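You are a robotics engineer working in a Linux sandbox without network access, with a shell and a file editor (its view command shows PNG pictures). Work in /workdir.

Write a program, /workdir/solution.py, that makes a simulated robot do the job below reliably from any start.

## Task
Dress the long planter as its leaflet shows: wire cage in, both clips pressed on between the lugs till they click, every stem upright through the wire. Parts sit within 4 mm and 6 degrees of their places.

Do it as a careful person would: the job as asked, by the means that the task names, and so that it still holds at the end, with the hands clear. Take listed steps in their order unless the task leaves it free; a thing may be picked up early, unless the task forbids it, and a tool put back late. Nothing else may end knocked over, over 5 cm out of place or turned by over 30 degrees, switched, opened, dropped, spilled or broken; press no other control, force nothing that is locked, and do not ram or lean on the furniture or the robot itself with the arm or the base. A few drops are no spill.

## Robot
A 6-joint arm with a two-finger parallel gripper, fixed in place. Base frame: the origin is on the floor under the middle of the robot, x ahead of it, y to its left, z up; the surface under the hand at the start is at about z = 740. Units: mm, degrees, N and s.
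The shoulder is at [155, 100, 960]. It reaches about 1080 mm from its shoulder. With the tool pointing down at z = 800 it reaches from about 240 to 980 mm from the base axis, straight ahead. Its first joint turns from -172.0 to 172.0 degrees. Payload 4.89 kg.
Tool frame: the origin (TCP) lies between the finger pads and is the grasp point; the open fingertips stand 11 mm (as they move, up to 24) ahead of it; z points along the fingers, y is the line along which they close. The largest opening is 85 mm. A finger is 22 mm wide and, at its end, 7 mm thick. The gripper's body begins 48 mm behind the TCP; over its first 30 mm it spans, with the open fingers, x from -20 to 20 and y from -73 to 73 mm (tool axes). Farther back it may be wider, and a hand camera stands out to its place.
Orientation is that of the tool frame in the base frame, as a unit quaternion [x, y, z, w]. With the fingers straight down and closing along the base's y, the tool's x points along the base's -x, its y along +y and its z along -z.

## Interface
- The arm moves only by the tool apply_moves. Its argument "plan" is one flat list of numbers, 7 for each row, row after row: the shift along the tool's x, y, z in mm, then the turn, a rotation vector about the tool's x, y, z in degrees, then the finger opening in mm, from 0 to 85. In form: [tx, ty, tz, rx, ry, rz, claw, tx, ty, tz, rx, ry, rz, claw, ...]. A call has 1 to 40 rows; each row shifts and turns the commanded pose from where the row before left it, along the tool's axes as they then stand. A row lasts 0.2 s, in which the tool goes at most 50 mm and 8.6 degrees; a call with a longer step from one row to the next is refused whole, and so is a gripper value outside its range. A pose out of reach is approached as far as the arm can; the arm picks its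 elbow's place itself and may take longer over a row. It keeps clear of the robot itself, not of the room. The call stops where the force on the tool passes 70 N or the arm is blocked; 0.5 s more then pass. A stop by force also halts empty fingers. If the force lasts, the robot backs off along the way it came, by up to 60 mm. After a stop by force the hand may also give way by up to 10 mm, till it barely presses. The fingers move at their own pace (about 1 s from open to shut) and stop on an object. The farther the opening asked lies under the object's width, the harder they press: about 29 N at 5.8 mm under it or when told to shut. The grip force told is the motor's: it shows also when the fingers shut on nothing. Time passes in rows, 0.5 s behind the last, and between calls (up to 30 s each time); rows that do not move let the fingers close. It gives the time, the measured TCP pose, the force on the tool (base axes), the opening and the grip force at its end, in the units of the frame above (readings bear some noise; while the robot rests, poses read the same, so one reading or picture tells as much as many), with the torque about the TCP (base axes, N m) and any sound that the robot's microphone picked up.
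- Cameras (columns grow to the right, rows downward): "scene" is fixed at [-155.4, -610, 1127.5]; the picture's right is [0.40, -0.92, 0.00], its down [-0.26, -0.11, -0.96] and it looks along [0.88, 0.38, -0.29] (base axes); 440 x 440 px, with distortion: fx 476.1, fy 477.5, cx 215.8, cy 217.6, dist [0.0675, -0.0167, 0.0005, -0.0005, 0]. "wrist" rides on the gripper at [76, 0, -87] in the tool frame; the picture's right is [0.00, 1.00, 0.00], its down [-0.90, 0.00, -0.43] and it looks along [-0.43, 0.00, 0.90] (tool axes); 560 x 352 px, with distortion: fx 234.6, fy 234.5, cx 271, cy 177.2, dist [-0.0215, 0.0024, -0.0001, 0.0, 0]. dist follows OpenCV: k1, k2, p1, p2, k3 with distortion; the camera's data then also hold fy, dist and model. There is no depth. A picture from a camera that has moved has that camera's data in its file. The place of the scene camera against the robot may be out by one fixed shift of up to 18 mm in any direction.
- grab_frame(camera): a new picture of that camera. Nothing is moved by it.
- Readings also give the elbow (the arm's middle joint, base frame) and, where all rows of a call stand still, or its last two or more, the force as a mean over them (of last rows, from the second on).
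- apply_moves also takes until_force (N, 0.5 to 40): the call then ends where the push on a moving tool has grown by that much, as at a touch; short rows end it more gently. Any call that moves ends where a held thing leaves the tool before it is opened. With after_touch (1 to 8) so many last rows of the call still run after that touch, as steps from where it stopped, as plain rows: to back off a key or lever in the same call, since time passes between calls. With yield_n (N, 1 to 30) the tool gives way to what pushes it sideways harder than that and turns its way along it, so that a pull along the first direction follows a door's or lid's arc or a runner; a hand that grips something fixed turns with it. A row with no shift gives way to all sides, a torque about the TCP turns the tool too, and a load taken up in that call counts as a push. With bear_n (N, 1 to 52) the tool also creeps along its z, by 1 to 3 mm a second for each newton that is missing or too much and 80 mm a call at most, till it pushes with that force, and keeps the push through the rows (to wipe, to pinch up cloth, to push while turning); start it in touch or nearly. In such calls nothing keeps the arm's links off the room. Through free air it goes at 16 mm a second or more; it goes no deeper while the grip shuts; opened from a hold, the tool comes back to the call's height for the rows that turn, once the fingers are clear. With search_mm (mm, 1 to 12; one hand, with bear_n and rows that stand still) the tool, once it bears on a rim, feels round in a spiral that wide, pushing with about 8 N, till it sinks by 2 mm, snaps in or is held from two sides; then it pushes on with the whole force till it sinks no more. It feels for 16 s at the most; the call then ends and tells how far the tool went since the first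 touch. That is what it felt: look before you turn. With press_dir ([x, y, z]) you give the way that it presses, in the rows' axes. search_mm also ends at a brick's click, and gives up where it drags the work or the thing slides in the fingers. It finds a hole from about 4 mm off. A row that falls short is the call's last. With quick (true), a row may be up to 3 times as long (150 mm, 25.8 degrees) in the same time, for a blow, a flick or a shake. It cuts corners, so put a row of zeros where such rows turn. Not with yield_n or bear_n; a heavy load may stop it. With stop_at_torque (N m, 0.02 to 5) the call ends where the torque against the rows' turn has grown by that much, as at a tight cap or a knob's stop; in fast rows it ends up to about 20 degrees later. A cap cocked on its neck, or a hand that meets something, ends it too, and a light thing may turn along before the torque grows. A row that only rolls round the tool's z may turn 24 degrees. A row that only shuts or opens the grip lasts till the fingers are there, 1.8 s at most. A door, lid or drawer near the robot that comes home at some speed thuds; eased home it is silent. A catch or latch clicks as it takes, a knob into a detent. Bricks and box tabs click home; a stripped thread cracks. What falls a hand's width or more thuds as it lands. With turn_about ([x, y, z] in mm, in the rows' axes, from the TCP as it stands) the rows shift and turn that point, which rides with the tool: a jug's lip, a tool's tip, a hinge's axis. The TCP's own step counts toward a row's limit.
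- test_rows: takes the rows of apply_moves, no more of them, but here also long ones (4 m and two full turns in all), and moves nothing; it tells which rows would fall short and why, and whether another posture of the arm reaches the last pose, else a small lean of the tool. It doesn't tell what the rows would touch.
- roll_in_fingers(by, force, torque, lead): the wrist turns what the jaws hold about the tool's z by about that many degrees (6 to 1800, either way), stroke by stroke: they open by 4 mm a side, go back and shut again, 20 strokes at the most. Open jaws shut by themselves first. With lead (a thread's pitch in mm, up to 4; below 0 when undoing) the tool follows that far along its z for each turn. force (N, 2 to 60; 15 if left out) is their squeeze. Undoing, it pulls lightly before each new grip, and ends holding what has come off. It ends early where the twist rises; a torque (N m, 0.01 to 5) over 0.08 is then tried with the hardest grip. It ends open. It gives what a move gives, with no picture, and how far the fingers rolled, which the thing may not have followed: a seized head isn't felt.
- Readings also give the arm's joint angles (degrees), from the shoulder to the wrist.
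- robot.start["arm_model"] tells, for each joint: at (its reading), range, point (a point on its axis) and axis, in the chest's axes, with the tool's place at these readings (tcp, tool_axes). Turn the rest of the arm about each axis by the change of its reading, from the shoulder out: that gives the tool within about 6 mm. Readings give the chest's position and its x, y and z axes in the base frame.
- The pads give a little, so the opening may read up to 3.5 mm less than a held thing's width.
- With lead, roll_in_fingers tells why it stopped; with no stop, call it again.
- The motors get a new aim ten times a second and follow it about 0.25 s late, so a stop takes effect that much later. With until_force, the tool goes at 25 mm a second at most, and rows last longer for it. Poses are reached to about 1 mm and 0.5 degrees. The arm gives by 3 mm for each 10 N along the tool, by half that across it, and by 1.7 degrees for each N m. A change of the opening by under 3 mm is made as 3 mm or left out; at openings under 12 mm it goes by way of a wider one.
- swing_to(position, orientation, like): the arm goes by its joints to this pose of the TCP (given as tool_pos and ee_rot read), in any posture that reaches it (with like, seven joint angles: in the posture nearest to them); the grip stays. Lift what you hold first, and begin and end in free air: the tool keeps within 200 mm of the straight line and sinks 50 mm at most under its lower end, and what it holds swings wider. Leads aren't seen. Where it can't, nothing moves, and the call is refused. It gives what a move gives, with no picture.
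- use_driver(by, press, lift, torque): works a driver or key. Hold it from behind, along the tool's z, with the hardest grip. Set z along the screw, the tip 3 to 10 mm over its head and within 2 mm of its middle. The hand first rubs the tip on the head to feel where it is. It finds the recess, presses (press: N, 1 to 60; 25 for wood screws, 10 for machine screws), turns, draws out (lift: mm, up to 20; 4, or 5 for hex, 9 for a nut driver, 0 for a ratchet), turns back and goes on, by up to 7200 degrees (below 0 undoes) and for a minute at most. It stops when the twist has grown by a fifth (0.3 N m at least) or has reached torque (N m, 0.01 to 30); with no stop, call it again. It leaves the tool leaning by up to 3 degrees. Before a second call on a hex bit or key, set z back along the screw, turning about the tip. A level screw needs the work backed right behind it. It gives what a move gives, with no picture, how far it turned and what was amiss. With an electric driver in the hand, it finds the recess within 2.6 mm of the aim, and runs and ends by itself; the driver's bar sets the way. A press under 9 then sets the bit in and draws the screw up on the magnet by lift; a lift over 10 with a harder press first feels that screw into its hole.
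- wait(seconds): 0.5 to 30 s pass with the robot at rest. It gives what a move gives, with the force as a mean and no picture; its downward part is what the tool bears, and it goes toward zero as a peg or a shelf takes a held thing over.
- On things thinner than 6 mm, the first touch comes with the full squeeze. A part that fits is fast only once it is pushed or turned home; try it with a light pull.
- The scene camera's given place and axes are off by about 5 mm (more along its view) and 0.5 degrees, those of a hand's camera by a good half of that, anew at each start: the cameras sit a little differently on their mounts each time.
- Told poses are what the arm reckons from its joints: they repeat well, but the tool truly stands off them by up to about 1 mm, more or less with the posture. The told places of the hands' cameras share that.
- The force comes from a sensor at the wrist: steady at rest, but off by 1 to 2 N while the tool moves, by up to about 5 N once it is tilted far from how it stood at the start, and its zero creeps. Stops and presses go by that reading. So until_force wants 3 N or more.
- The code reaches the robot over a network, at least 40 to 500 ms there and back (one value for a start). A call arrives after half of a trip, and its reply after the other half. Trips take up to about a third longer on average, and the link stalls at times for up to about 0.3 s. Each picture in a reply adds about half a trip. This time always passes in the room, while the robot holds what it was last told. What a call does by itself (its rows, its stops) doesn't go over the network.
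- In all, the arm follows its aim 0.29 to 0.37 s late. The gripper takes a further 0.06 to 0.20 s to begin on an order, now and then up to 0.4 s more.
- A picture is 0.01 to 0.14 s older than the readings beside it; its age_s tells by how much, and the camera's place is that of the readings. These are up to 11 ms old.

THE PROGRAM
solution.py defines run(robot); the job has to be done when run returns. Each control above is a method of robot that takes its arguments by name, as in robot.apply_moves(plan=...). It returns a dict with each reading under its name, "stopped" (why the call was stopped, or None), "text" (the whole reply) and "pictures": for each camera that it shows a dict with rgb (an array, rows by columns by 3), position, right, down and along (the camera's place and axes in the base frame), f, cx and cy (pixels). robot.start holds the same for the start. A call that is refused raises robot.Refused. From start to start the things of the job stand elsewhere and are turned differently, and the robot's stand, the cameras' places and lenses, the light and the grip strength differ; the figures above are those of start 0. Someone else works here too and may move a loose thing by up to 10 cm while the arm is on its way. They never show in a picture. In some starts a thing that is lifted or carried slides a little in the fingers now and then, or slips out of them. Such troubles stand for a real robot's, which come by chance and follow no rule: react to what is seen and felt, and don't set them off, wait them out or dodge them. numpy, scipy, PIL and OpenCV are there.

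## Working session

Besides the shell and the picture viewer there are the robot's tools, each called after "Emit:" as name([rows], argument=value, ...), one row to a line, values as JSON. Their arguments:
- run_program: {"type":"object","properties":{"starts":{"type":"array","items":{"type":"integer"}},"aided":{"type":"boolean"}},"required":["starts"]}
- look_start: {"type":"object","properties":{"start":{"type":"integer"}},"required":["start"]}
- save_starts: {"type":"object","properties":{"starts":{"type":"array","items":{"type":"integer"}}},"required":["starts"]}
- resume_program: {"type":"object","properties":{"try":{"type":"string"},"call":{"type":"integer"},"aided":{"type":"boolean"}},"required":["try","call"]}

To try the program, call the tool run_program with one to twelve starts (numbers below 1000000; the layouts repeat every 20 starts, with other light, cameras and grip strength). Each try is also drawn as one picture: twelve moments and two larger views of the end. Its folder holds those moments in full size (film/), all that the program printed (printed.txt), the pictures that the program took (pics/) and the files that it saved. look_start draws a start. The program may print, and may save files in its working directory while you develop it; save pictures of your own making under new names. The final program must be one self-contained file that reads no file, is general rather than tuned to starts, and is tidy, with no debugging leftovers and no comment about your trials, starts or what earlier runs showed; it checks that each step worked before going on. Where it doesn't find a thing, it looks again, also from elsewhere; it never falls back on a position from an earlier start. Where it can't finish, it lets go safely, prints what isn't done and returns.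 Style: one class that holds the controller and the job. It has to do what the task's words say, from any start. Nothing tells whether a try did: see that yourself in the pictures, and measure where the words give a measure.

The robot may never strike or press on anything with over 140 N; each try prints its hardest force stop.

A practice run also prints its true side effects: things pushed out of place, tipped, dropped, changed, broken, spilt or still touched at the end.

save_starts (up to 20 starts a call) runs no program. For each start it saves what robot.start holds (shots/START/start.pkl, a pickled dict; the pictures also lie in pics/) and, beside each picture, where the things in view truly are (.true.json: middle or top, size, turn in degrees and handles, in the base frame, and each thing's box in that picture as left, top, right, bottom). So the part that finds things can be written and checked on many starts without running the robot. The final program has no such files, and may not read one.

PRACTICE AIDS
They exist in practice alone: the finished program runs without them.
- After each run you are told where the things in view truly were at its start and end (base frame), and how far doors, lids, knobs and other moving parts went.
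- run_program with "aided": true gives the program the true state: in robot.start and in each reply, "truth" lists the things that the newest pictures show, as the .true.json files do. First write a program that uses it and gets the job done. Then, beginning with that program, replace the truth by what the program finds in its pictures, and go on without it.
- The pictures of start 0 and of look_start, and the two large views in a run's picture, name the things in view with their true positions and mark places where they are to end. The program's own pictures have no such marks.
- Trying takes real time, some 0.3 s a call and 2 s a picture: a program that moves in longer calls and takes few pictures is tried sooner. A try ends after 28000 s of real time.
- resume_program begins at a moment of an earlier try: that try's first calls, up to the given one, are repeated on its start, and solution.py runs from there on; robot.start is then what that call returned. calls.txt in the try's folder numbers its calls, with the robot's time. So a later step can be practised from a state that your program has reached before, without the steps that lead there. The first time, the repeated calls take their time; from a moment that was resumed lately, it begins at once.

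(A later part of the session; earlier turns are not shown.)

```bash
cd /workdir && cat src/30_camera.py src/40_parts.py src/70_fit.py src/90_run.py
```

```text
    # ------------------------------------------------------------------ pictures

    def make_view(self, picture):
        """A wrist picture with its camera's told pose; rows that the fingers may hide are left out."""
        left, _, right = np.linalg.svd(np.array([picture["right"], picture["down"], picture["along"]]).T)
        return SimpleNamespace(
            log=np.log(picture["rgb"].astype(np.float32) + 12), told=pose(picture["position"], left @ right),
            focal=np.array([picture["f"], picture["fy"]]), centre=np.array([picture["cx"], picture["cy"]]),
            dist=picture["dist"], last_row=picture["cy"] + 0.13 * picture["fy"], layers={})

    def camera(self, view):
        return view.told @ self.mount_error

    def project(self, view, points):
        """Pixels of points in the base frame, and the pixels per mm at each of them."""
        local = carry(inv(self.camera(view)), points)
        depth = np.maximum(local[..., 2:], 1.0)
        xy = np.clip(local[..., :2] / depth, -2, 2)
        r2 = (xy ** 2).sum(-1, keepdims=True)
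        pixels = xy * (1 + view.dist[0] * r2 + view.dist[1] * r2 ** 2) * view.focal + view.centre
        return pixels, view.focal[0] / depth

    @staticmethod
    def in_sight(view, pixels):
        """From 0 outside the picture or behind the fingers to 1 well within it."""
        x, y = pixels[..., 0], pixels[..., 1]
        return np.clip(np.min([x, y, view.log.shape[1] - 1 - x, view.last_row - y], 0) / 6, 0, 1)

    def seen_mean(self, view, points, values, weights=1.0):
        """The mean of the values at those points that are in sight. It shrinks if they are few."""
        weights = weights * self.in_sight(view, self.project(view, points)[0])
        return (values * weights).sum(-1) / np.maximum(weights.sum(-1), 0.3 * weights.shape[-1])

    @staticmethod
    def sample(view, layer, blur, pixels):
        if (layer, blur) not in view.layers:
            smooth = cv2.GaussianBlur(LAYERS[layer](*np.moveaxis(view.log, 2, 0)), (0, 0), blur)
            view.layers[layer, blur] = cv2.resize(smooth, None, fx=3, fy=3, interpolation=cv2.INTER_CUBIC)
        index = np.moveaxis(pixels[..., ::-1], -1, 0) * 3 + 1
        return ndimage.map_coordinates(view.layers[layer, blur], index, order=1, mode="nearest")

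    def across(self, view, layer, blur, points, tangents, reach):
        """A layer's values on lines and `reach` pixels to their left and right, as seen from above."""
        pixels = self.project(view, points)[0]
        way = self.project(view, points + tangents)[0] - pixels
        side = way[..., ::-1] * (1, -1) / (np.linalg.norm(way, axis=-1, keepdims=True) + 1e-9) * reach
        return self.sample(view, layer, blur, np.stack([pixels + side, pixels, pixels - side]))

    @staticmethod
    def climb(score, steps, rounds=30):
        """The numbers near zero at which the score is highest; `steps` gives their sizes."""
        axes = np.diag(np.asarray(steps, float))

        def slope(x):
            return np.array([score(x @ axes - 0.2 * axis) - score(x @ axes + 0.2 * axis) for axis in axes]) / 0.4

        best = optimize.minimize(lambda x: -score(x @ axes), np.zeros(len(axes)), jac=slope, method="SLSQP",
                                 bounds=[(-15, 15)] * len(axes), options={"maxiter": rounds, "ftol": 1e-3})
        return best.x @ axes

    def search_outline(self, view, part, count=4):
        """The best places for a part on the bench, by the rectangle of its top, as (score, pose) pairs."""
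        cell, reach, size, half = 2.0, 3, 200, part.half
        grid = np.dstack([*np.mgrid[-size:size + 1, -size:size + 1] * cell, np.zeros((2 * size + 1,) * 2)])
        middle = BENCH @ flat(np.mean(BENCH_X), np.mean(BENCH_Y), BENCH_Z + part.top)
        pixels = self.project(view, carry(middle, grid))[0]
        plan = np.float32([self.sample(view, part.layer, 0.8, pixels), self.in_sight(view, pixels),
                           self.on_bench(carry(middle, grid))]).transpose(1, 2, 0)
        found = []
        for yaw in range(0, 180, 3):
            turned = cv2.warpAffine(plan, cv2.getRotationMatrix2D((size, size), -yaw, 1), plan.shape[:2])
            top, seen, allowed = turned.transpose(2, 0, 1)
            sides = []
            for axis in (0, 1):
                for sign in (1, -1):
                    rating = part.contrast(np.roll(top, sign * reach, axis), top, np.roll(top, -sign * reach, axis)) * seen
                    rating = ndimage.uniform_filter1d(rating, round(1.8 * half[1 - axis] / cell), 1 - axis)
                    sides.append(np.roll(rating, -sign * round(half[axis] / cell), axis))
            ends, flanks = sides[0] + sides[1], sides[2] + sides[3] + 2 * np.minimum(sides[2], sides[3])
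            score = (ends + flanks) / 6 * allowed
            for _ in range(count):
                row, column = np.unravel_index(score.argmax(), score.shape)
                found.append((score[row, column], middle @ flat(0, 0, -part.top, yaw) @ pose(grid[row, column])))
                cv2.circle(score, (int(column), int(row)), round(half[0] / cell), 0, -1)
        best = []
        for score, frame in sorted(found, key=lambda item: -item[0]):
            if all(np.linalg.norm((frame - other)[:3, 3]) > half[0] for _, other in best):
                best.append((score, frame))
        return best[:count]

    @staticmethod
    def on_bench(points):
        x, y, _ = np.moveaxis(carry(inv(BENCH), points), -1, 0)
        return (x > BENCH_X[0]) & (x < BENCH_X[1]) & (y > BENCH_Y[0]) & (y < BENCH_Y[1])

    def snap(self):
        return self.make_view(self.robot.grab_frame(camera="wrist")["pictures"]["wrist"])

    def viewpoint(self, target, yaw, slant, distance=200.0):
        """A tool pose from which the camera, facing `yaw`, sees the target `slant` off the vertical."""
        ray = heading(yaw) * np.sin(np.radians(slant)) - UP * np.cos(np.radians(slant))
        tool = pointing_down((0, 0, 0), yaw, slant - 14)
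        tool = shifted(tool, target - ray * distance - carry(tool, CAMERA_AT))
        return shifted(tool, ray / ray[2] * (self.raised(tool) - tool)[2, 3])

    def look(self, target, yaw, slant, distance=200.0):
        self.travel(self.lifted(self.viewpoint(target, yaw, slant, distance), 0))
        return self.snap()

    def overviews(self):
        """Pictures of the whole bench, each from elsewhere."""
        middle = carry(BENCH, (np.mean(BENCH_X) - 20, np.mean(BENCH_Y), BENCH_Z))
        for yaw, slant in ((0, 12), (0, 25), (35, 12), (-35, 12)):
            yield self.look(middle, BENCH_HEADING + yaw, slant, 560)

    # ------------------------------------------------------------------ cage, planter and clips

    @staticmethod
    def cage_wires():
        """The cage's stout frame and the mesh of its top deck, as points and tangents."""
        low, top = CAGE_DECKS
        frame = rectangle(CAGE_HALF, low) + rectangle(CAGE_HALF, top)
        for side in (-1, 1):
            frame += [((side * x, y, low), (side * x, y, top)) for x in CAGE_POSTS for y in (-CAGE_HALF[1], CAGE_HALF[1])]
            frame += [((side * HANDLE_X, -11, HANDLE_TOP), (side * HANDLE_X, 11, HANDLE_TOP))]
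        radius = CAGE_PITCH / 3 ** 0.5
        mesh = []
        for row in range(-4, 5):
            for column in range(-9, 9):
                cell = np.array([(column + row % 2 / 2) * CAGE_PITCH, row * 1.5 * radius, top])
                mesh += [(cell + radius * heading(a), cell + radius * heading(a + 60)) for a in (-30, 30, 90)]
        points, tangents = along_lines(mesh, 4.0)
        inside = (np.abs(points[:, :2]) < np.array(CAGE_HALF) - 4).all(1)
        return [np.vstack([stout, fine[inside]]) for stout, fine in zip(along_lines(frame, 4.0), (points, tangents))]

    def cage_match(self, views, frame, blur):
        """How well the pictures show the cage's wires, green or glinting, at this pose, from 0 to 1."""
        points, tangents = carry(frame, self.wires[0]), self.wires[1] @ frame[:3, :3].T
        total = 0.0
        for view in views:
            left, on, right = self.across(view, "wire", blur, points, tangents, 1.5 + 1.5 * blur)
            green = on - (left + right) / 2
            left, on, right = self.across(view, "grey", blur, points, tangents, 1.5 + 1.5 * blur)
            glint = np.maximum(on - np.maximum(left, right), 0)
            total += self.seen_mean(view, points, np.tanh(6 * green + 2 * glint))
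        return total / len(views)

    def fit_flat(self, match, views, frame, reach=0, swing=0):
        """Slides and turns a part about the vertical till it matches the pictures best.

        With `reach` and `swing`, all places that many mm and degrees round the given one are tried first.
        """
        shifts = np.arange(-reach, reach + 1, 2)
        trials = [frame @ flat(x, y, 0, yaw) for x in shifts for y in shifts for yaw in np.arange(-swing, swing + 1, 1.5)]
        frame = max(trials, key=lambda trial: match(views, trial, 1.2))
        for blur in (1.2, 0.7):
            step = self.climb(lambda s: 100 * match(views, frame @ flat(s[0], s[1], 0, s[2]), blur), (1, 1, 0.5))
            frame = frame @ flat(step[0], step[1], 0, step[2])
        return frame, match(views, frame, 0.7)

    def calibrate(self, views, frame):
        """Finds how the camera truly sits on the hand, from views of the cage from several sides."""
        self.mount_error = np.eye(4)
        frame = self.fit_flat(self.cage_match, views[:1], frame, 10, 3)[0]
        rows, places = [], []
        for view in views:
            place = self.fit_flat(self.cage_match, [view], frame, 16)[0][:3, 3]
            ray = place + UP * CAGE_DECKS[1] - view.told[:3, 3]
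            shift = view.told[:3, :3] - np.outer(ray / ray[2], view.told[2, :3])
            rows.append(np.c_[-shift[:2], np.eye(2)])
            places.append(place[:2])
        guess = np.linalg.lstsq(np.vstack(rows + [0.2 * np.eye(3, 5)]), np.r_[np.ravel(places), 0, 0, 0], rcond=None)[0]
        frame = pose((*guess[3:], BENCH_Z), frame[:3, :3])
        state = np.r_[guess[:3], np.zeros(7)]
        spread = np.array([3, 3, 4, 0.5, 0.5, 0.5, 99, 99, 0.5, 99])

        def score(values, blur):
            self.mount_error = nudge(values[:6])
            return 100 * self.cage_match(views, frame @ flat(*values[6:]), blur) - 0.05 * np.sum((values / spread) ** 2)

        for blur in (1.2, 0.7):
            state = state + self.climb(lambda s: score(state + s, blur), (1, 1, 1, 0.25, 0.25, 0.25, 1, 1, 1, 0.5), 60)
        self.mount_error = nudge(state[:6])
        return frame @ flat(*state[6:])

    def planter_match(self, views, frame, blur):
        """How well the pictures show the planter's bright rim and dark lugs at this pose, but for those under a clip."""
        def bare(points):
            return np.all([np.abs(points[:, 0] - side * CLIP_X) > 16 for side in self.clipped] + [points[:, 2] > 0], 0)

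        rim, rim_way = along_lines(rectangle(PLANTER_HALF, PLANTER_RIM, PLANTER_CORNER), 4.0)
        lugs, lug_way = along_lines([((sx * x, sy * (LUGS_Y - 1.5), PLANTER_RIM - 1), (sx * x, sy * (LUGS_Y + 1.5), PLANTER_RIM - 1))
                                     for x in LUGS_X for sx in (-1, 1) for sy in (-1, 1)], 1.5)
        inward = np.cross(UP, rim_way) * PLANTER_WALL / 2
        total = 0.0
        for view in views:
            for edge, sign in ((carry(frame, rim + inward), -1), (carry(frame, rim - inward), 1)):
                left, _, right = self.across(view, "grey", blur, edge, rim_way @ frame[:3, :3].T, blur)
                rise = np.tanh(sign * (left - right) * 5)
                total += self.seen_mean(view, edge, np.maximum(rise, -0.3 * rise), bare(rim) * (1 + np.abs(rim_way[:, 1])))
            left, on, right = self.across(view, "grey", blur, carry(frame, lugs), lug_way @ frame[:3, :3].T, 2.5 + blur)
            total += self.seen_mean(view, carry(frame, lugs), np.tanh((left + right) / 2 - on), bare(lugs))
        return total / len(views) / (3 if len(self.clipped) < 2 else 2)

    def dark_within(self, views, points, tangents, weights, blur):
        """How well the pictures show a dark thing to the left of an outline."""
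        total = 0.0
        for view in views:
            inside, _, outside = self.across(view, "red", blur, points, tangents, blur)
            contrast = (np.exp(outside) - np.exp(inside)) / np.median(np.exp(outside))
            total += np.average(np.tanh(contrast * 2), weights=weights)
        return total / len(views)

    def clip_match(self, views, frame, blur):
        """How well pictures from above show a clip that stands at this pose."""
        points, tangents = along_lines(rectangle(CLIP_HALF, CLIP_BAR - 1, 1.0), 2.0)
        weights = np.where(np.abs(tangents[:, 1]) > 0.5, 3.0, np.abs(points[:, 0]) > 20)
        return self.dark_within(views, carry(frame, points), tangents @ frame[:3, :3].T, weights, blur)

    def fallen_clip_match(self, views, frame, blur, profile=BAR_PROFILE + 2 * BLOCK_PROFILE):
        """How well pictures from above show these lines of a clip that lies on its side at this place."""
        points, tangents = along_lines([[(x, -CLIP_HALF[1], z) for x, z in line] for line in profile], 2.0)
        clip = frame @ ON_ITS_SIDE
        return self.dark_within(views, carry(clip, points), tangents @ clip[:3, :3].T, 1 + np.abs(tangents[:, 2]), blur)

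    # ------------------------------------------------------------------ the cage and the clips

    def sightings(self, name):
        """Likely places of a part on the bench, from one overview after another."""
        part = OUTLINES[name]
        for overview in self.overviews():
            for score, frame in self.search_outline(overview, part):
                if score > part.rough and (name != "clip" or not self.over_planter(frame[:3, 3])):
                    yield facing_away(frame)

    def find(self, name, match, expected=None):
        """Looks for a part where it is expected, then all over the bench. Gives its pose and a view from close by."""
        for frame in itertools.chain([] if expected is None else [expected], self.sightings(name)):
            view = self.look(carry(frame, UP * OUTLINES[name].top), BENCH_HEADING, 0)
            fitted, score = self.fit_flat(match, [view], frame, 8, 3)
            print("find", name, "%.2f %.1f" % (score, distance(fitted, frame)))  # debug
            if score > OUTLINES[name].sure:
                return fitted, view
        raise RuntimeError(f"the {name} is not to be found")

    def learn_camera(self):
        """Calibrates the camera on the cage."""
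        for cage in self.sightings("cage"):
            views = [self.look(carry(cage, UP * CAGE_DECKS[1]), BENCH_HEADING + roll, slant, 250)
                     for roll, slant in ((0, 0), (0, -20), (-90, 10), (0, 40), (90, 10))]
            cage = self.calibrate(views, cage)
            if min(self.cage_match([view], cage, 0.7) for view in views) > OUTLINES["cage"].sure:
                self.spare = cage
                return
            self.mount_error = np.eye(4)
        raise RuntimeError("the cage is not to be found")

    def locate_planter(self):
        """Finds the planter anew, and with it all that is in it."""
        before = self.planter
        self.planter, view = self.find("planter", self.planter_match, before)
        if self.cage is not None:
            moved = self.planter @ inv(before)
            self.cage = self.fit_flat(self.cage_match, [view], moved @ self.cage, 4, 1.5)[0]
            for stem in self.stems:
                stem.pose = moved @ stem.pose if stem.cell else stem.pose

    def cage_in_place(self, views):
        """Whether the pictures show the cage where it was in the planter. Refines its pose."""
        cage, score = self.fit_flat(self.cage_match, views, self.cage)
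        there = score > 0.12 and distance(cage, self.cage) < 3 and self.planter_match(views, self.planter, 1.2) > 0.25
        print("[%.2f %.1f %.2f]" % (score, distance(cage, self.cage), self.planter_match(views, self.planter, 1.2)), end=" ")  # debug
        if there:
            shift = inv(self.cage) @ cage
            self.cage = self.cage @ flat(*shift[:3, 3] * 0.6, bearing(shift[:3, 0]) * 0.6)
        return there

    def pick_up(self, name, frame, tool, width, match=None):
        """Takes a part with the tool at this pose. With `match`, a last look has to show it still there."""
        self.opening = width + 18
        self.travel(shifted(tool, UP * 80))
        if match and match([self.snap()], frame, 1.2) < OUTLINES[name].sure:
            raise RuntimeError(f"the {name} has moved")
        if self.feel([tool], 20, 6):
            raise RuntimeError(f"something is in the way of the {name}")
        hold = inv(self.tool) @ frame
        hold[1, 3] = 0.0
        self.grip(0)
        if abs(self.gap - width) > 4:
            raise RuntimeError(f"the fingers missed the {name}")
        self.held = SimpleNamespace(hold=hold, points=part_points(name), home=frame)

    def bring(self, frame):
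        """The tool's pose that brings the held thing to this one."""
        return frame @ inv(self.held.hold)

    def height_over(self, frame):
        return (inv(frame) @ self.tool @ self.held.hold)[2, 3]

    def let_go(self):
        self.grip(min(self.gap + 15, 85))
        self.move(self.lifted(self.tool @ pose(-UP * 25), 0), pace=15)
        self.move(self.lifted(self.tool, 55))

    def gauge_cage(self, view):
        """Finds how the cage hangs in the fingers."""
        grip = pose(UP * HANDLE_TOP)
        start = self.tool @ self.held.hold @ grip

        def match(step, blur):
            return self.cage_match([view], start @ nudge(step) @ inv(grip), blur)

        def refined(step):
            for blur in (1.5, 0.7):
                step = step + self.climb(lambda s: 100 * match(step + s, blur), (1, 1, 1, 0.5, 0.5, 0.5))
            return step

        trials = itertools.product([0], (-4, 0, 4), range(0, -10, -2), range(-10, 11, 2), (-4, 0, 4), [0])
        starts = np.array([np.zeros(6), *sorted(trials, key=lambda trial: match(trial, 1.5))[-6:]])
        step = max(map(refined, starts), key=lambda step: match(step, 0.7))
        print("cage hold", step, "%.2f" % match(step, 0.7))  # debug
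        if match(step, 0.7) < 0.35 or np.abs(step[3:]).max() > 10:
            raise RuntimeError("the cage hangs askew")
        self.held.hold = inv(self.tool) @ start @ nudge(step) @ inv(grip)

    def set_cage(self):
        """Sets the cage in the middle of the planter. Its place on the bench serves as a free spot from then on."""
        self.locate_planter()
        seat, tried = self.planter @ pose(UP * PLANTER_FLOOR), self.dropped is not None or self.cage is not None
        cage = self.find("cage", self.cage_match, seat if tried else None)[0]
        self.spare = self.spare if tried else cage
        self.pick_up("cage", cage, cage @ pointing_down(UP * CAGE_GRIP, 90), CAGE_WIDTH, self.cage_match)
        self.ferry(shifted(self.tool, UP * CARRY_LIFT), self.bring(shifted(seat, UP * (PLANTER_RIM + 22))))
        for _ in range(2):
            view = self.snap()
            planter, score = self.fit_flat(self.planter_match, [view], self.planter)
            print("planter %.2f %.1f" % (score, distance(planter, self.planter)))  # debug
            if score < 0.35 or distance(planter, self.planter) > 2.5:
                raise RuntimeError("the planter has moved")
            self.gauge_cage(view)
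            self.move(self.bring(shifted(seat, UP * (PLANTER_RIM + 4))), pace=15)
            if not self.feel([self.bring(shifted(seat, UP * 5))], 4, 4):
                self.feel([self.bring(shifted(seat, -UP * 3))], 1, 4)
            print("cage z %.1f" % self.height_over(seat))  # debug
            if self.height_over(seat) < 3.5:
                break
            self.move(self.bring(shifted(seat, UP * (PLANTER_RIM + 22))), pace=15)
        else:
            raise RuntimeError("the cage does not go in")
        self.let_go()
        self.cage, self.dropped = seat, None
        self.locate_planter()
        if self.cage_match([self.snap()], self.cage, 0.7) < 0.12:
            raise RuntimeError("the cage does not sit in the planter")
        print("cage", (inv(self.planter) @ self.cage)[:3, 3])  # debug

    def clip_tool(self, clip, grasp):
        """The tool's pose for holding a clip by its block, lengthwise."""
        pitch, height, depth = grasp
        return clip @ pointing_down(UP * height, 90, pitch) @ pose(-UP * (self.fingertip(CLIP_WIDTH) - depth))

    def clip_worth(self, clip, grasp):
        """How well the hand can get at a clip this way: by its room, and by how little the wrist has to turn."""
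        tool = shifted(self.clip_tool(clip, grasp), UP * 7)
        room = self.clearance(tool, self.hand_points(round(CLIP_WIDTH) + 18), self.obstacles())
        return min(room, 10) - abs(self.roll_of(tool)) / 100 - 99 * (not self.in_reach(tool))

    def clip_spot(self, yaw):
        """The free spot, far enough from the bench's edge for a clip that is turned any way."""
        depth = carry(inv(BENCH), self.spare[:3, 3])[0] - BENCH_X[0]
        return shifted(self.spare, BENCH[:3, 0] * (CLIP_HALF[0] + 20 - depth)) @ flat(0, 0, 0, yaw)

    def right_clip(self, fallen):
        """Stands a fallen clip up on the free spot. If the hand has no room for that, it only lays it there."""
        options = []
        for flip in (0, 180):
            clip, lying = fallen @ flat(0, 0, 0, flip), ON_ITS_SIDE @ flat(0, 0, 0, flip)
            ways = [(LYING_CLIP_GRASP, self.clip_spot(yaw) @ lying, 4) for yaw in (180, 120, 240)]
            ways += [(grasp, self.clip_spot(yaw), 0) for grasp in RIGHTING_GRASPS for yaw in range(0, 360, 90)]
            for grasp, home, cost in ways:
                worths = self.clip_worth(clip, grasp), self.clip_worth(home, grasp)
                options.append((min(*worths, 9) + 0.1 * sum(worths) - cost, clip, grasp, home))
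        worth, clip, grasp, home = max(options, key=lambda option: option[0])
        print("right clip", grasp, "%.1f" % worth, [int(self.roll_of(self.clip_tool(c, grasp))) for c in (clip, home)])  # debug
        if worth < -6:
            raise RuntimeError("there is no room for the hand at the fallen clip")
        self.pick_up("clip", clip, self.clip_tool(clip, grasp), CLIP_WIDTH)
        self.held.home = home
        self.put_down()

    def retrieve_clip(self, lost):
        """Feels for a clip where it dropped on the planter. Takes it across its bar, whichever way up, to the free spot."""
        clip = flat(*lost[:2, 3], BENCH_Z + CLIP_SEAT, bearing(lost[:3, 0]))
        height = PLANTER_RIM + 1 - CLIP_SEAT + self.fingertip(2 * CLIP_HALF[1])
        tool = min((clip @ pointing_down(UP * height, yaw) for yaw in (0, 180)), key=lambda tool: abs(self.roll_of(tool)))
        rooms = {gap: self.clearance(tool, self.hand_points(gap), self.obstacles()) for gap in (55, 65, 75, 85)}
        self.opening = max(rooms, key=lambda gap: min(rooms[gap], 0) + gap / 10)
        self.travel(shifted(tool, UP * 80))
        self.feel([tool], 10, 5)
        self.grip(0)
        self.held = SimpleNamespace(hold=inv(tool) @ clip, points=part_points("clip"), home=None)
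        self.held.home = min(map(self.clip_spot, (0, 180)), key=lambda spot: abs(self.roll_of(self.bring(spot)) - self.roll_of(tool)))
        print("retrieve", self.gap, {g: int(r) for g, r in rooms.items()})  # debug
        self.put_down()

    def take_clip(self):
        """Takes a clip from the side that leaves the hand more room. One that has fallen over is stood up first."""
        def ends(frame):
            return frame, frame @ flat(0, 0, 0, 180)

        def match(views, frame, blur):
            return max(self.clip_match(views, frame, blur), *(1.3 * self.fallen_clip_match(views, end, blur) for end in ends(frame)))

        for _ in range(3):
            frame, view = self.find("clip", match)
            fallen = max((self.fit_flat(self.fallen_clip_match, [view], end, 8) for end in ends(frame)), key=lambda fit: fit[1])[0]
            # With its shadow a fallen clip looks as wide as one that stands, but its block sticks out.
            if self.fallen_clip_match([view], fallen, 0.7, BLOCK_PROFILE) < 0.22:
                clip = max(ends(frame), key=lambda end: self.clip_worth(end, CLIP_GRASP))
                return self.pick_up("clip", clip, self.clip_tool(clip, CLIP_GRASP), CLIP_WIDTH, self.clip_match)
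            self.right_clip(fallen @ ON_ITS_SIDE)
        raise RuntimeError("the clip does not stay upright")

    def feel_clip_in(self, seat):
        """Carries the held clip round the stems to its seat, and feels for the gap between the lugs."""
        to_free_spot = BENCH[:3, 1] * (BENCH[:3, 1] @ (self.spare - self.tool)[:3, 3])
        lifted = shifted(self.tool, UP * CARRY_LIFT)
        self.ferry(lifted, shifted(lifted, to_free_spot), self.bring(shifted(seat, UP * 24)))
        if not self.cage_in_place([self.snap()]):
            raise RuntimeError("the planter has moved")
        for x, y in sorted(itertools.product((0, 1.2, -1.2, 2.4, -2.4), repeat=2), key=np.linalg.norm)[:21]:
            if self.feel([self.bring(seat @ pose((x, y, 16)))], 10, 6):
                break
            self.feel([self.bring(seat @ pose((x, y, -3)))], 1, 4)
            print("(%g,%g) %.1f" % (x, y, self.height_over(seat)), end=" ")  # debug
            if self.height_over(seat) < 7.5:
                return
        raise RuntimeError("the clip does not go in between the lugs")

    def set_clip(self, side):
        """Sets a clip between its lugs and presses it home."""
        if self.dropped is not None and self.over_planter(self.dropped[:3, 3]):
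            self.retrieve_clip(self.dropped)
        self.dropped = None
        self.locate_planter()
        self.take_clip()
        seat, clicks = self.planter @ flat(side * CLIP_X, 0, CLIP_SEAT, -90 * side), self.clicks
        self.feel_clip_in(seat)
        for force in (28, 40):
            if self.clicks == clicks:
                self.attempt([shifted(self.tool, -UP * (self.height_over(seat) + 22))], 1, until_force=force)
                print("pressed", self.clicks - clicks, "%.1f" % self.height_over(seat), np.array(self.reply["force"]))  # debug
        # A clip that resists a light pull is home, though its click was not heard.
        pressed = self.tool
        if self.clicks == clicks:
            if not self.feel([shifted(pressed, UP * 20)], 1, 3):
                raise RuntimeError("the clip does not click")
            self.move(pressed, pace=2)
        self.let_go()
        self.clipped.append(side)

    # ------------------------------------------------------------------ the job

    def put_down(self):
        """Frees the hand: a part goes back to where it was taken, and a stem is laid on the free spot."""
        if self.held and self.gap > 2:
            home = self.held.home
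            self.ferry(shifted(self.tool, UP * CARRY_LIFT), self.bring(shifted(home, UP * 20)))
            self.feel([self.bring(shifted(home, -UP * 5))], 1.5, 3)
            if self.astray:
                self.astray.pose = home
        elif self.held:
            self.dropped = self.tool @ self.held.hold
        if self.opening == 0:
            self.let_go()

    def persist(self, name, step, *arguments):
        """Tries a step till it has worked, a few times at most. Tells whether it has."""
        for _ in range(6):
            try:
                return step(*arguments) is not False
            except (RuntimeError, self.robot.Refused) as trouble:
                print(f"{name}: {trouble}")
            try:
                self.put_down()
            except (RuntimeError, self.robot.Refused):
                self.grip(self.gap + 15)
        return False

    def places(self):
        """The kinds and cells in the leaflet's order, from the end nearer to the easel, while there is most room."""
        side = np.sign(heading(BENCH_HEADING) @ self.planter[:3, 0]) or 1.0
        return [(kind, (side * x + 0.0, y)) for kind, cells in LEAFLET for x, y in cells]

    def take_stock(self):
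        self.survey_stems()
        self.note_stands()

    def dress(self):
        """Goes through the leaflet, then over the stems again till none has had to be touched. Gives what is not done."""
        steps = [("finding the cage", self.learn_camera), ("setting the cage in", self.set_cage),
                 ("finding the stems", self.take_stock),
                 ("the first clip", lambda: self.set_clip(1)), ("the second clip", lambda: self.set_clip(-1)),
                 ("finding the planter", self.locate_planter)]
        for index, (name, step) in enumerate(steps):
            if not self.persist(name, step):
                return [name for name, _ in steps[index:]] + ["all stems"]
        for share in (0.85, 0.97, 0.97):
            reaches, undone = self.reaches, []
            for kind, cell in self.places():
                name = f"the {kind} stem at {cell[0]:g}, {cell[1]:g}"
                if self.reply["time_s"] > PATIENCE or not self.persist(name, self.plant, kind, cell, share):
                    undone.append(name)
            if self.reaches == reaches:
                break
        return undone

    def run(self):
        undone = self.dress()
        self.persist("clearing the hand", lambda: self.move(self.lifted(self.raised(self.tool), 50)))
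        print(f"Not done: {'; '.join(undone)}." if undone else "The planter is dressed.")


def run(robot):
    PlanterDresser(robot).run()
```

```bash
cd /workdir && cat src/50_stems.py src/55_stray.py
```

```text
    # ------------------------------------------------------------------ finding stems

    def shaft_rating(self, view, points, tangent, blur):
        """How much the picture looks like a shaft at these points, green or dark against the light, from 0 to 1."""
        pixels, scale = self.project(view, points)
        reach = scale * (STEM_RADIUS + 1) + blur
        left, on, right = self.across(view, "shaft", blur, points, tangent, reach)
        green = on - (left + right) / 2 - 0.3 * np.abs(left - right)
        left, on, right = self.across(view, "grey", blur, points, tangent, reach)
        dark = 0.2 * (np.minimum(left, right) - on - 0.2)
        return np.tanh(3 * np.maximum(np.maximum(green, dark), 0)) * self.in_sight(view, pixels)

    def fit_shaft(self, views, stem, heights, seen=None, blurs=(2.0, 1.0), oddity=lambda foot, axis: 0.0):
        """Shifts and tilts a stem's pose till its shaft matches at these heights, of which each view has `seen` some."""
        seen = np.ones((len(views), len(heights))) if seen is None else seen
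        middle = pose(UP * heights.mean())

        def moved(s):
            return stem @ middle @ nudge([s[0], s[1], 0, s[2], s[3], 0]) @ inv(middle)

        def ratings(trial, blur):
            return seen * [self.shaft_rating(view, carry(trial, heights[:, None] * UP), trial[:3, 2], blur) for view in views]

        def score(trial, blur):
            return ratings(trial, blur).sum() - oddity(trial[:3, 3], trial[:3, 2])

        for blur in blurs:
            stem = moved(self.climb(lambda s: score(moved(s), blur) - 0.01 * s @ s, (1, 1, 1.5, 1.5)))
        return stem, ratings(stem, blurs[-1]).sum(1) / np.maximum(seen.sum(1), 1)

    def shaft_candidates(self, views, middle, reach):
        """Places round `middle` where all pictures show an upright shaft over the stand's top."""
        cell = 2.0
        grid = np.mgrid[-reach:reach:cell, -reach:reach:cell].transpose(1, 2, 0) + middle[:2]
        votes = np.zeros((len(views),) + grid.shape[:2])
        for vote, view in zip(votes, views):
            for height in range(50, 110, 6):
                points = np.dstack([grid, np.full(vote.shape, BENCH_Z + STAND_FLOOR + height)])
                vote += self.shaft_rating(view, points, UP, 1.5) / 10
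        score = np.sqrt(votes).mean(0) ** 2
        peaks = (score == ndimage.maximum_filter(score, 7)) & (score > 0.06)
        return [flat(*place, BENCH_Z + STAND_FLOOR) for place in grid[peaks][np.argsort(-score[peaks])][:25]]

    def head_rating(self, view, stem, kind):
        """The share of the place of this kind's head that has its colour, or None if it is out of sight."""
        low, high = HEADS[kind][0][0], HEADS[kind][-1][0]
        spots = [(0, 0, 0)] + [radius * heading(a) for radius in (5, 10) for a in range(0, 360, 45)]
        pixels = self.project(view, carry(stem, np.array(spots) + UP * min((low + high) / 2, low + 18)))[0]
        if not self.in_sight(view, pixels).all():
            return None
        wire, yellow, grey = (self.sample(view, layer, 1.0, pixels) for layer in ("wire", "yellow", "grey"))
        red, green = -wire, 0.6 * wire + 0.4 * yellow
        return np.mean({
            "dahlia": (red > 0.35) & (red < 1.2) & (yellow < 0.17),
            "orange": (red > 0.65) & (yellow > 0.1),
            "sprig": (green > 0.06) & (red < 0.02),
            "white": 0.8 * ((green < 0.08) & (red < 0.25) & (grey > np.median(view.log) - 0.4)),
            "red": (red > 0.85) & (yellow < 0.15),
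        }[kind])

    def name_stem(self, views, stem):
        """The kind whose head the pictures show on this shaft, and how surely."""
        votes = {}
        for kind in HEADS:
            ratings = [rating for view in views if (rating := self.head_rating(view, stem, kind)) is not None]
            votes[kind] = np.mean(np.sqrt(ratings)) ** 2 if len(ratings) > 1 else 0.0
        kind = max(votes, key=votes.get)
        return kind, votes[kind]

    def stems_in(self, views, middle):
        """The stems that stand round `middle` outside the planter."""
        found = []
        for place in self.shaft_candidates(views, middle, 200):
            stem, _ = self.fit_shaft(views, place, np.arange(STAND_TOP, 108, 2))
            kind, _ = self.name_stem(views, stem)
            stem, ratings = self.fit_shaft(views, stem, np.arange(STAND_TOP, HEADS[kind][0][0] - 8, 2), blurs=(1.0,))
            kind, sureness = self.name_stem(views, stem)
            shaft = np.mean(np.sqrt(ratings)) ** 2 * (2.5 if kind == "sprig" else 1)
            if shaft > 0.18 and sureness > 0.45 and tilt(stem) < 9 and not self.over_planter(stem[:3, 3]):
                found.append(SimpleNamespace(kind=kind, pose=stem, score=shaft * sureness, cell=None, missed=[]))
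        return found

    # ------------------------------------------------------------------ measuring stems

    def over_planter(self, point):
        return (np.abs(carry(inv(self.planter), point)[:2]) < PLANTER_HALF).all()

    def bare_heights(self, stem):
        """The heights over the foot at which a standing stem's shaft can be seen."""
        return np.arange(6 if self.over_planter(stem.pose[:3, 3]) else STAND_TOP, HEADS[stem.kind][0][0] - 4, 2.0)

    def visible(self, eye, points, stem):
        """Which points of a stem no head, no other shaft, the planter or the side table hides from the eye."""
        def at(z):
            part = np.maximum((z - points[..., 2:]) / (eye[2] - points[..., 2:]), 0)
            return points + part * (eye - points), part[..., 0] > 0

        crossing, below = at(self.planter[2, 3] + PLANTER_RIM)
        x, y, _ = np.moveaxis(np.abs(carry(inv(self.planter), crossing)), -1, 0)
        inside = (x < CLIP_X - CLIP_HALF[1] - 3) & (y < PLANTER_HALF[1] - 4)
        beyond = (x > PLANTER_HALF[0] + 4) | (y > PLANTER_HALF[1] + 4)
        clear = ~below | (inside if self.over_planter(stem.pose[:3, 3]) else beyond)
        x, y, _ = np.moveaxis(carry(inv(BENCH), at(SIDE_TABLE_CORNER[2])[0]), -1, 0)
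        clear &= (x < SIDE_TABLE_CORNER[0]) | (y > SIDE_TABLE_CORNER[1])
        rays = unit(points - eye)
        for other in self.stems:
            foot, axis = other.pose[:3, 3], other.pose[:3, 2]
            for height, radius in HEADS[other.kind]:
                crossing, below = at(foot[2] + height)
                clear &= ~below | (np.linalg.norm(crossing - foot - axis * height, axis=-1) > radius + 2)
            if other is not stem:
                normal = np.cross(axis, rays)
                height = (np.cross(eye - foot, rays) * normal).sum(-1) / (normal ** 2).sum(-1)
                clear &= (np.abs(unit(normal) @ (foot - eye)) > 6.5) | (height < 0) | (height > HEADS[other.kind][0][0])
        return clear

    @staticmethod
    def insight(eye, stem, heights):
        """What a view of a shaft at these heights tells about the places of its foot and of its point 100 mm up."""
        ray = carry(stem, UP * 70) - eye
        side = unit(np.cross(UP, ray))[:2]
        rows = np.hstack([np.outer(1 - heights / 100, side), np.outer(heights / 100, side)])
        return rows.T @ rows * np.hypot(*unit(ray)[:2]) * 250 ** 2 / (ray @ ray)

    @staticmethod
    def doubt(insights):
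        """About how many mm a fit to views with these insights may be off."""
        return np.trace(inv(sum(insights) + 1e-3 * np.eye(4))) ** 0.5

    def viewpoints_for(self, stem):
        """Tool poses for looking at a standing stem: the pair that tells most, then the best from other sides."""
        heights = self.bare_heights(stem)
        points = carry(stem.pose, heights[:, None] * UP)
        tools, insights = [], []
        for roll in range(-150, 151, 15):
            for slant in (22, 34, 46):
                tool = self.viewpoint(points.mean(0), BENCH_HEADING + roll, slant)
                if self.in_reach(tool) and self.clearance(tool, self.hand_points(85), []) > 20:
                    eye = carry(tool, CAMERA_AT)
                    tools.append(tool)
                    insights.append(self.insight(eye, stem.pose, heights[self.visible(eye, points, stem)]) * (1 - abs(roll) / 900))

        def doubt(chosen):
            return self.doubt([insights[i] for i in chosen])

        def worst_doubt(added):
            """The doubt with one more view, should an earlier one have shown nothing, nor those like it."""
            return max(doubt([i for i in (*chosen, added) if abs(rolls[i] - rolls[blind]) > 20]) for blind in chosen)

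        rolls = [self.roll_of(tool) for tool in tools]
        chosen = sorted(min(itertools.combinations(range(len(tools)), 2), key=doubt),
                        key=lambda i: abs(rolls[i] - self.roll_of(self.tool)))
        while len(chosen) < 5:
            chosen.append(min(set(range(len(tools))) - set(chosen), key=worst_doubt))
        return [tools[i] for i in chosen]

    def oddity(self, cell, feet, axes):
        """How unlikely a stem that was set into this cell is to stand so: far from its rest, or through other cells."""
        if not cell:
            return 0.0
        odd = 0.7 * np.log1p(np.sum((feet - self.at_rest(cell)[:3, 3])[..., :2] ** 2, -1) / 4)
        for deck in CAGE_DECKS:
            off = np.linalg.norm((feet + axes * deck - carry(self.cage, (*cell, 0)))[..., :2], axis=-1)
            odd = odd + np.clip(off - CELL_PLAY, 0, 2.5) ** 2
        return odd

    def fit_standing(self, stem, views, reach):
        """The likeliest pose of a standing stem within `reach` of its cell or place, and how well the pictures show it."""
        heights, eyes = self.bare_heights(stem), [view.told[:3, 3] for view in views]
        deck, oddity = CAGE_DECKS[1], functools.partial(self.oddity, stem.cell)
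        pivot = carry(self.cage, (*stem.cell, deck)) if stem.cell else carry(stem.pose, UP * deck)
        steps = range(-reach, reach + 1, 2)
        pivots = pivot + np.array([[(x, y, 0)] for x in steps for y in steps if np.hypot(x, y) < reach + 0.5])
        axes = unit(UP + 0.045 * np.array([(x, y, 0) for x in range(-4, 5) for y in range(-4, 5) if np.hypot(x, y) < 4.5]))
        points = pivots[:, None] + axes[:, None] * (heights[::3, None] - deck)
        score = -oddity(pivots - axes * deck, axes) - 0.1 * np.linalg.norm(pivots - pivot, axis=-1)
        for view, eye in zip(views, eyes):
            seen = self.visible(eye, points[:, [len(axes) // 2]], stem)
            score = score + 3 * np.sum(self.shaft_rating(view, points, UP, 2.0) * seen, -1)
        place, axis = np.unravel_index(score.argmax(), score.shape)
        fitted = standing(pivots[place, 0] - axes[axis] * deck, axes[axis], 0)
        for blur in (2.0, 1.0):
            points = carry(fitted, heights[:, None] * UP)
            seen = np.array([self.visible(eye, points, stem) * self.in_sight(view, self.project(view, points)[0])
                             for view, eye in zip(views, eyes)])
            fitted, ratings = self.fit_shaft(views, fitted, heights, seen, (blur,), oddity)
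        shown = ratings > (0.09 if stem.kind == "sprig" else 0.15)
        doubt = self.doubt([self.insight(eye, fitted, heights[(row > 0.5) & good]) for eye, row, good in zip(eyes, seen, shown)])
        self.debug = ratings, seen.sum(1), doubt  # debug
        clear = doubt < 2.2 and tilt(fitted) < 20 and np.linalg.norm(carry(fitted, UP * deck) - pivot) < reach + 1.5
        return SimpleNamespace(pose=fitted @ pose(UP * (stem.pose - fitted)[2, 3]), score=ratings @ seen.sum(1), clear=clear, doubt=doubt)

    def measure_stem(self, stem, content=lambda: True):
        """Looks at a standing stem from side after side, till it shows well and the result is `content`.

        Updates its pose and those of its neighbours. Gives the views, or None if it is not there.
        A planted stem whose shaft is too dim is known by its head.
        """
        views = []
        for tool in self.viewpoints_for(stem):
            self.travel(tool)
            views.append(self.snap())
            if len(views) > 1:
                fit = self.fit_standing(stem, views, 6 if stem.cell else 14)
                if fit.clear:
                    stem.pose = fit.pose
                    if content() or len(views) > 3:
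                        break
        if not fit.clear:
            wide = self.fit_standing(stem, views, 24)
            if wide.clear and wide.score > 1.5 * fit.score:
                stem.pose = wide.pose
            elif not stem.cell or sum((self.head_rating(view, stem.pose, stem.kind) or 0) > 0.4 for view in views) < 2:
                return None
        for other in self.stems:
            if 0 < distance(other.pose, stem.pose) < 80:
                fit = self.fit_standing(other, views, 6 if other.cell else 14)
                other.pose = fit.pose if fit.clear else other.pose
        return views


    # ------------------------------------------------------------------ finding a fallen stem

    def unexplained(self, view, points):
        """Whether the picture shows these points, and no known stem before or behind them."""
        if "free" not in view.layers:
            view.layers["free"] = np.ones(view.log.shape[:2], np.uint8)
            for stem in self.stems:
                head = np.array(HEADS[stem.kind])
                heights = np.arange(0, head[-1, 0], 2.0)
                pixels, scale = self.project(view, carry(stem.pose, heights[:, None] * UP))
                for pixel, radius in zip(pixels, scale[:, 0] * (np.interp(heights, *head.T, left=STEM_RADIUS) + 2)):
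                    cv2.circle(view.layers["free"], pixel.round().astype(int).tolist(), int(radius) + 1, 0, -1)
        pixels = self.project(view, points)[0]
        free = ndimage.map_coordinates(view.layers["free"], np.moveaxis(pixels[..., ::-1], -1, 0), order=0)
        return free * self.in_sight(view, pixels)

    def agreed(self, views, points, ratings):
        """How well the pictures agree that a thing is at these points, given each one's ratings."""
        seen = np.array([self.unexplained(view, points) for view in views])
        return ((np.sqrt(ratings) * seen).sum(0) / np.maximum(seen.sum(0), 0.7 * len(views))) ** 2

    def stray_rating(self, views, points, tangents, blur):
        return self.agreed(views, points, [self.shaft_rating(view, points, tangents, blur) for view in views])

    def stray_lines(self, views, middle):
        """The poses of the best few pieces of shaft round `middle` that belong to no known stem."""
        y = carry(inv(BENCH), middle)[1]
        grid = np.mgrid[BENCH_X[0] - 20:BENCH_X[1]:4, y - 150:y + 150:4, BENCH_Z + 3:BENCH_Z + 150:5]
        grid = carry(BENCH, np.moveaxis(grid, 0, -1))
        greens = [self.sample(view, "shaft", 1.0, pixels) - self.sample(view, "shaft", 4.0, pixels)
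                  for view, pixels in ((view, self.project(view, grid)[0]) for view in views)]
        votes = self.agreed(views, grid, np.tanh(4 * np.maximum(greens, 0)))
        peaks = (votes == ndimage.maximum_filter(votes, 5)) & (votes > 0.01)
        axes = np.array([heading(yaw) * np.cos(rise) + UP * np.sin(rise) for rise in np.radians(np.arange(0, 89, 4))
                         for yaw in np.arange(0, 360, 4 / np.cos(rise))])
        lines = []
        for seed in grid[peaks][np.argsort(-votes[peaks])][:40]:
            points = seed + axes[:, None] * np.arange(-64, 65, 8)[:, None]
            ratings = self.stray_rating(views, points, axes[:, None], 1.2) * (points[..., 2] > BENCH_Z)
            ratings = ndimage.uniform_filter1d(np.sqrt(ratings), 11, mode="constant") ** 2
            axis, step = np.unravel_index(ratings.argmax(), ratings.shape)
            lines.append((ratings.max(), standing(points[axis, step], axes[axis], 0)))
        best = []
        for score, line in sorted(lines, key=lambda item: -item[0]):
            if score > 0.05 and all(np.hypot(*(inv(other) @ line)[:2, 3]) > 20 for other in best):
                best.append(line)
                print("line %.2f" % score, carry(inv(BENCH), line[:3, 3]).round(), "t%d" % tilt(line), end=" ")  # debug
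        return best[:3]

    def along_line(self, views, line, kind):
        """The likeliest pose of a stem of this kind on a line, and how well its shaft and its head show."""
        bare, (height, radius) = HEADS[kind][0][0], widest(kind)
        options = []
        for way in (line, line @ nudge([0, 0, 0, 180, 0, 0])):
            heights = np.arange(-bare - 20, bare, 1.0)
            profile = self.stray_rating(views, carry(way, heights[:, None] * UP), way[:3, 2], 1.0)
            for foot in range(20, bare + 21):
                stem = way @ pose(UP * heights[foot])
                shaft, beyond = profile[foot:foot + bare - 4].mean(), profile[foot - 20:foot].mean()
                head = np.mean([self.head_rating(view, stem, kind) or 0 for view in views])
                sunk = max(BENCH_Z + 0.6 * radius * np.hypot(*stem[:2, 2]) - carry(stem, UP * height)[2], BENCH_Z - 8 - stem[2, 3], 0)
                end = profile[foot:foot + 20].mean() - beyond
                options.append(((shaft + 0.3 * end) / (profile.max() + 0.05) + 0.4 * head - 0.05 * sunk, stem, shaft, head))
        return max(options, key=lambda option: option[0])[1:]

    def measure_stray(self, kind, line):
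        """Looks at a piece of shaft from close by. Gives how well it shows as a stem of this kind, and that stem's pose."""
        tools = [self.viewpoint(line[:3, 3], BENCH_HEADING + roll, slant) for roll, slant in ((-80, 30), (0, -5), (0, 35), (80, 30))]
        views = []
        for tool in tools:
            if self.in_reach(tool) and self.clearance(tool, self.hand_points(85), []) > 20:
                self.travel(tool)
                views.append(self.snap())
        heights = np.arange(-40, 41, 2.0)
        for blurs in ((3.0, 2.0, 1.0), (1.0,)):
            seen = np.array([self.unexplained(view, carry(line, heights[:, None] * UP)) for view in views])
            line = self.fit_shaft(views, line, heights, seen, blurs)[0]
            stem, shaft, head = self.along_line(views, line, kind)
            half = HEADS[kind][0][0] / 2
            line, heights = stem @ pose(UP * half), np.arange(3 - half, half - 5, 2.0)
        print("stray %.2f %.2f" % (shaft, head), carry(inv(BENCH), stem[:3, 3]).round(), (stem[:3, 2] @ BENCH[:3, :3] * 100).round())  # debug
        return shaft * head * (1.8 if kind == "sprig" else 1.0), stem

    def sweep_bench(self, near):
        """Pieces of unknown shafts, from one part of the bench after another, first near a point."""
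        middles = [carry(BENCH, (np.mean(BENCH_X) - 30, np.mean(BENCH_Y) + shift, BENCH_Z + 40)) for shift in (-200, 0, 200)]
        for middle in sorted(middles, key=lambda middle: np.linalg.norm(middle - near)):
            views = [self.look(middle, BENCH_HEADING + roll, slant, 400) for roll, slant in ((-80, 25), (-25, 5), (25, 25), (80, 20))]
            yield from self.stray_lines(views, middle)

    def find_stray(self, kind, near, expected):
        """The pose of a fallen stem of this kind, on the expected lines or anywhere on the bench, or None."""
        best, best_score = None, 0.06
        for line in itertools.chain(expected, self.sweep_bench(near)):
            score, stem = self.measure_stray(kind, line)
            if score > best_score:
                best, best_score = stem, score
            if score > 0.135:
                break
        return best
```

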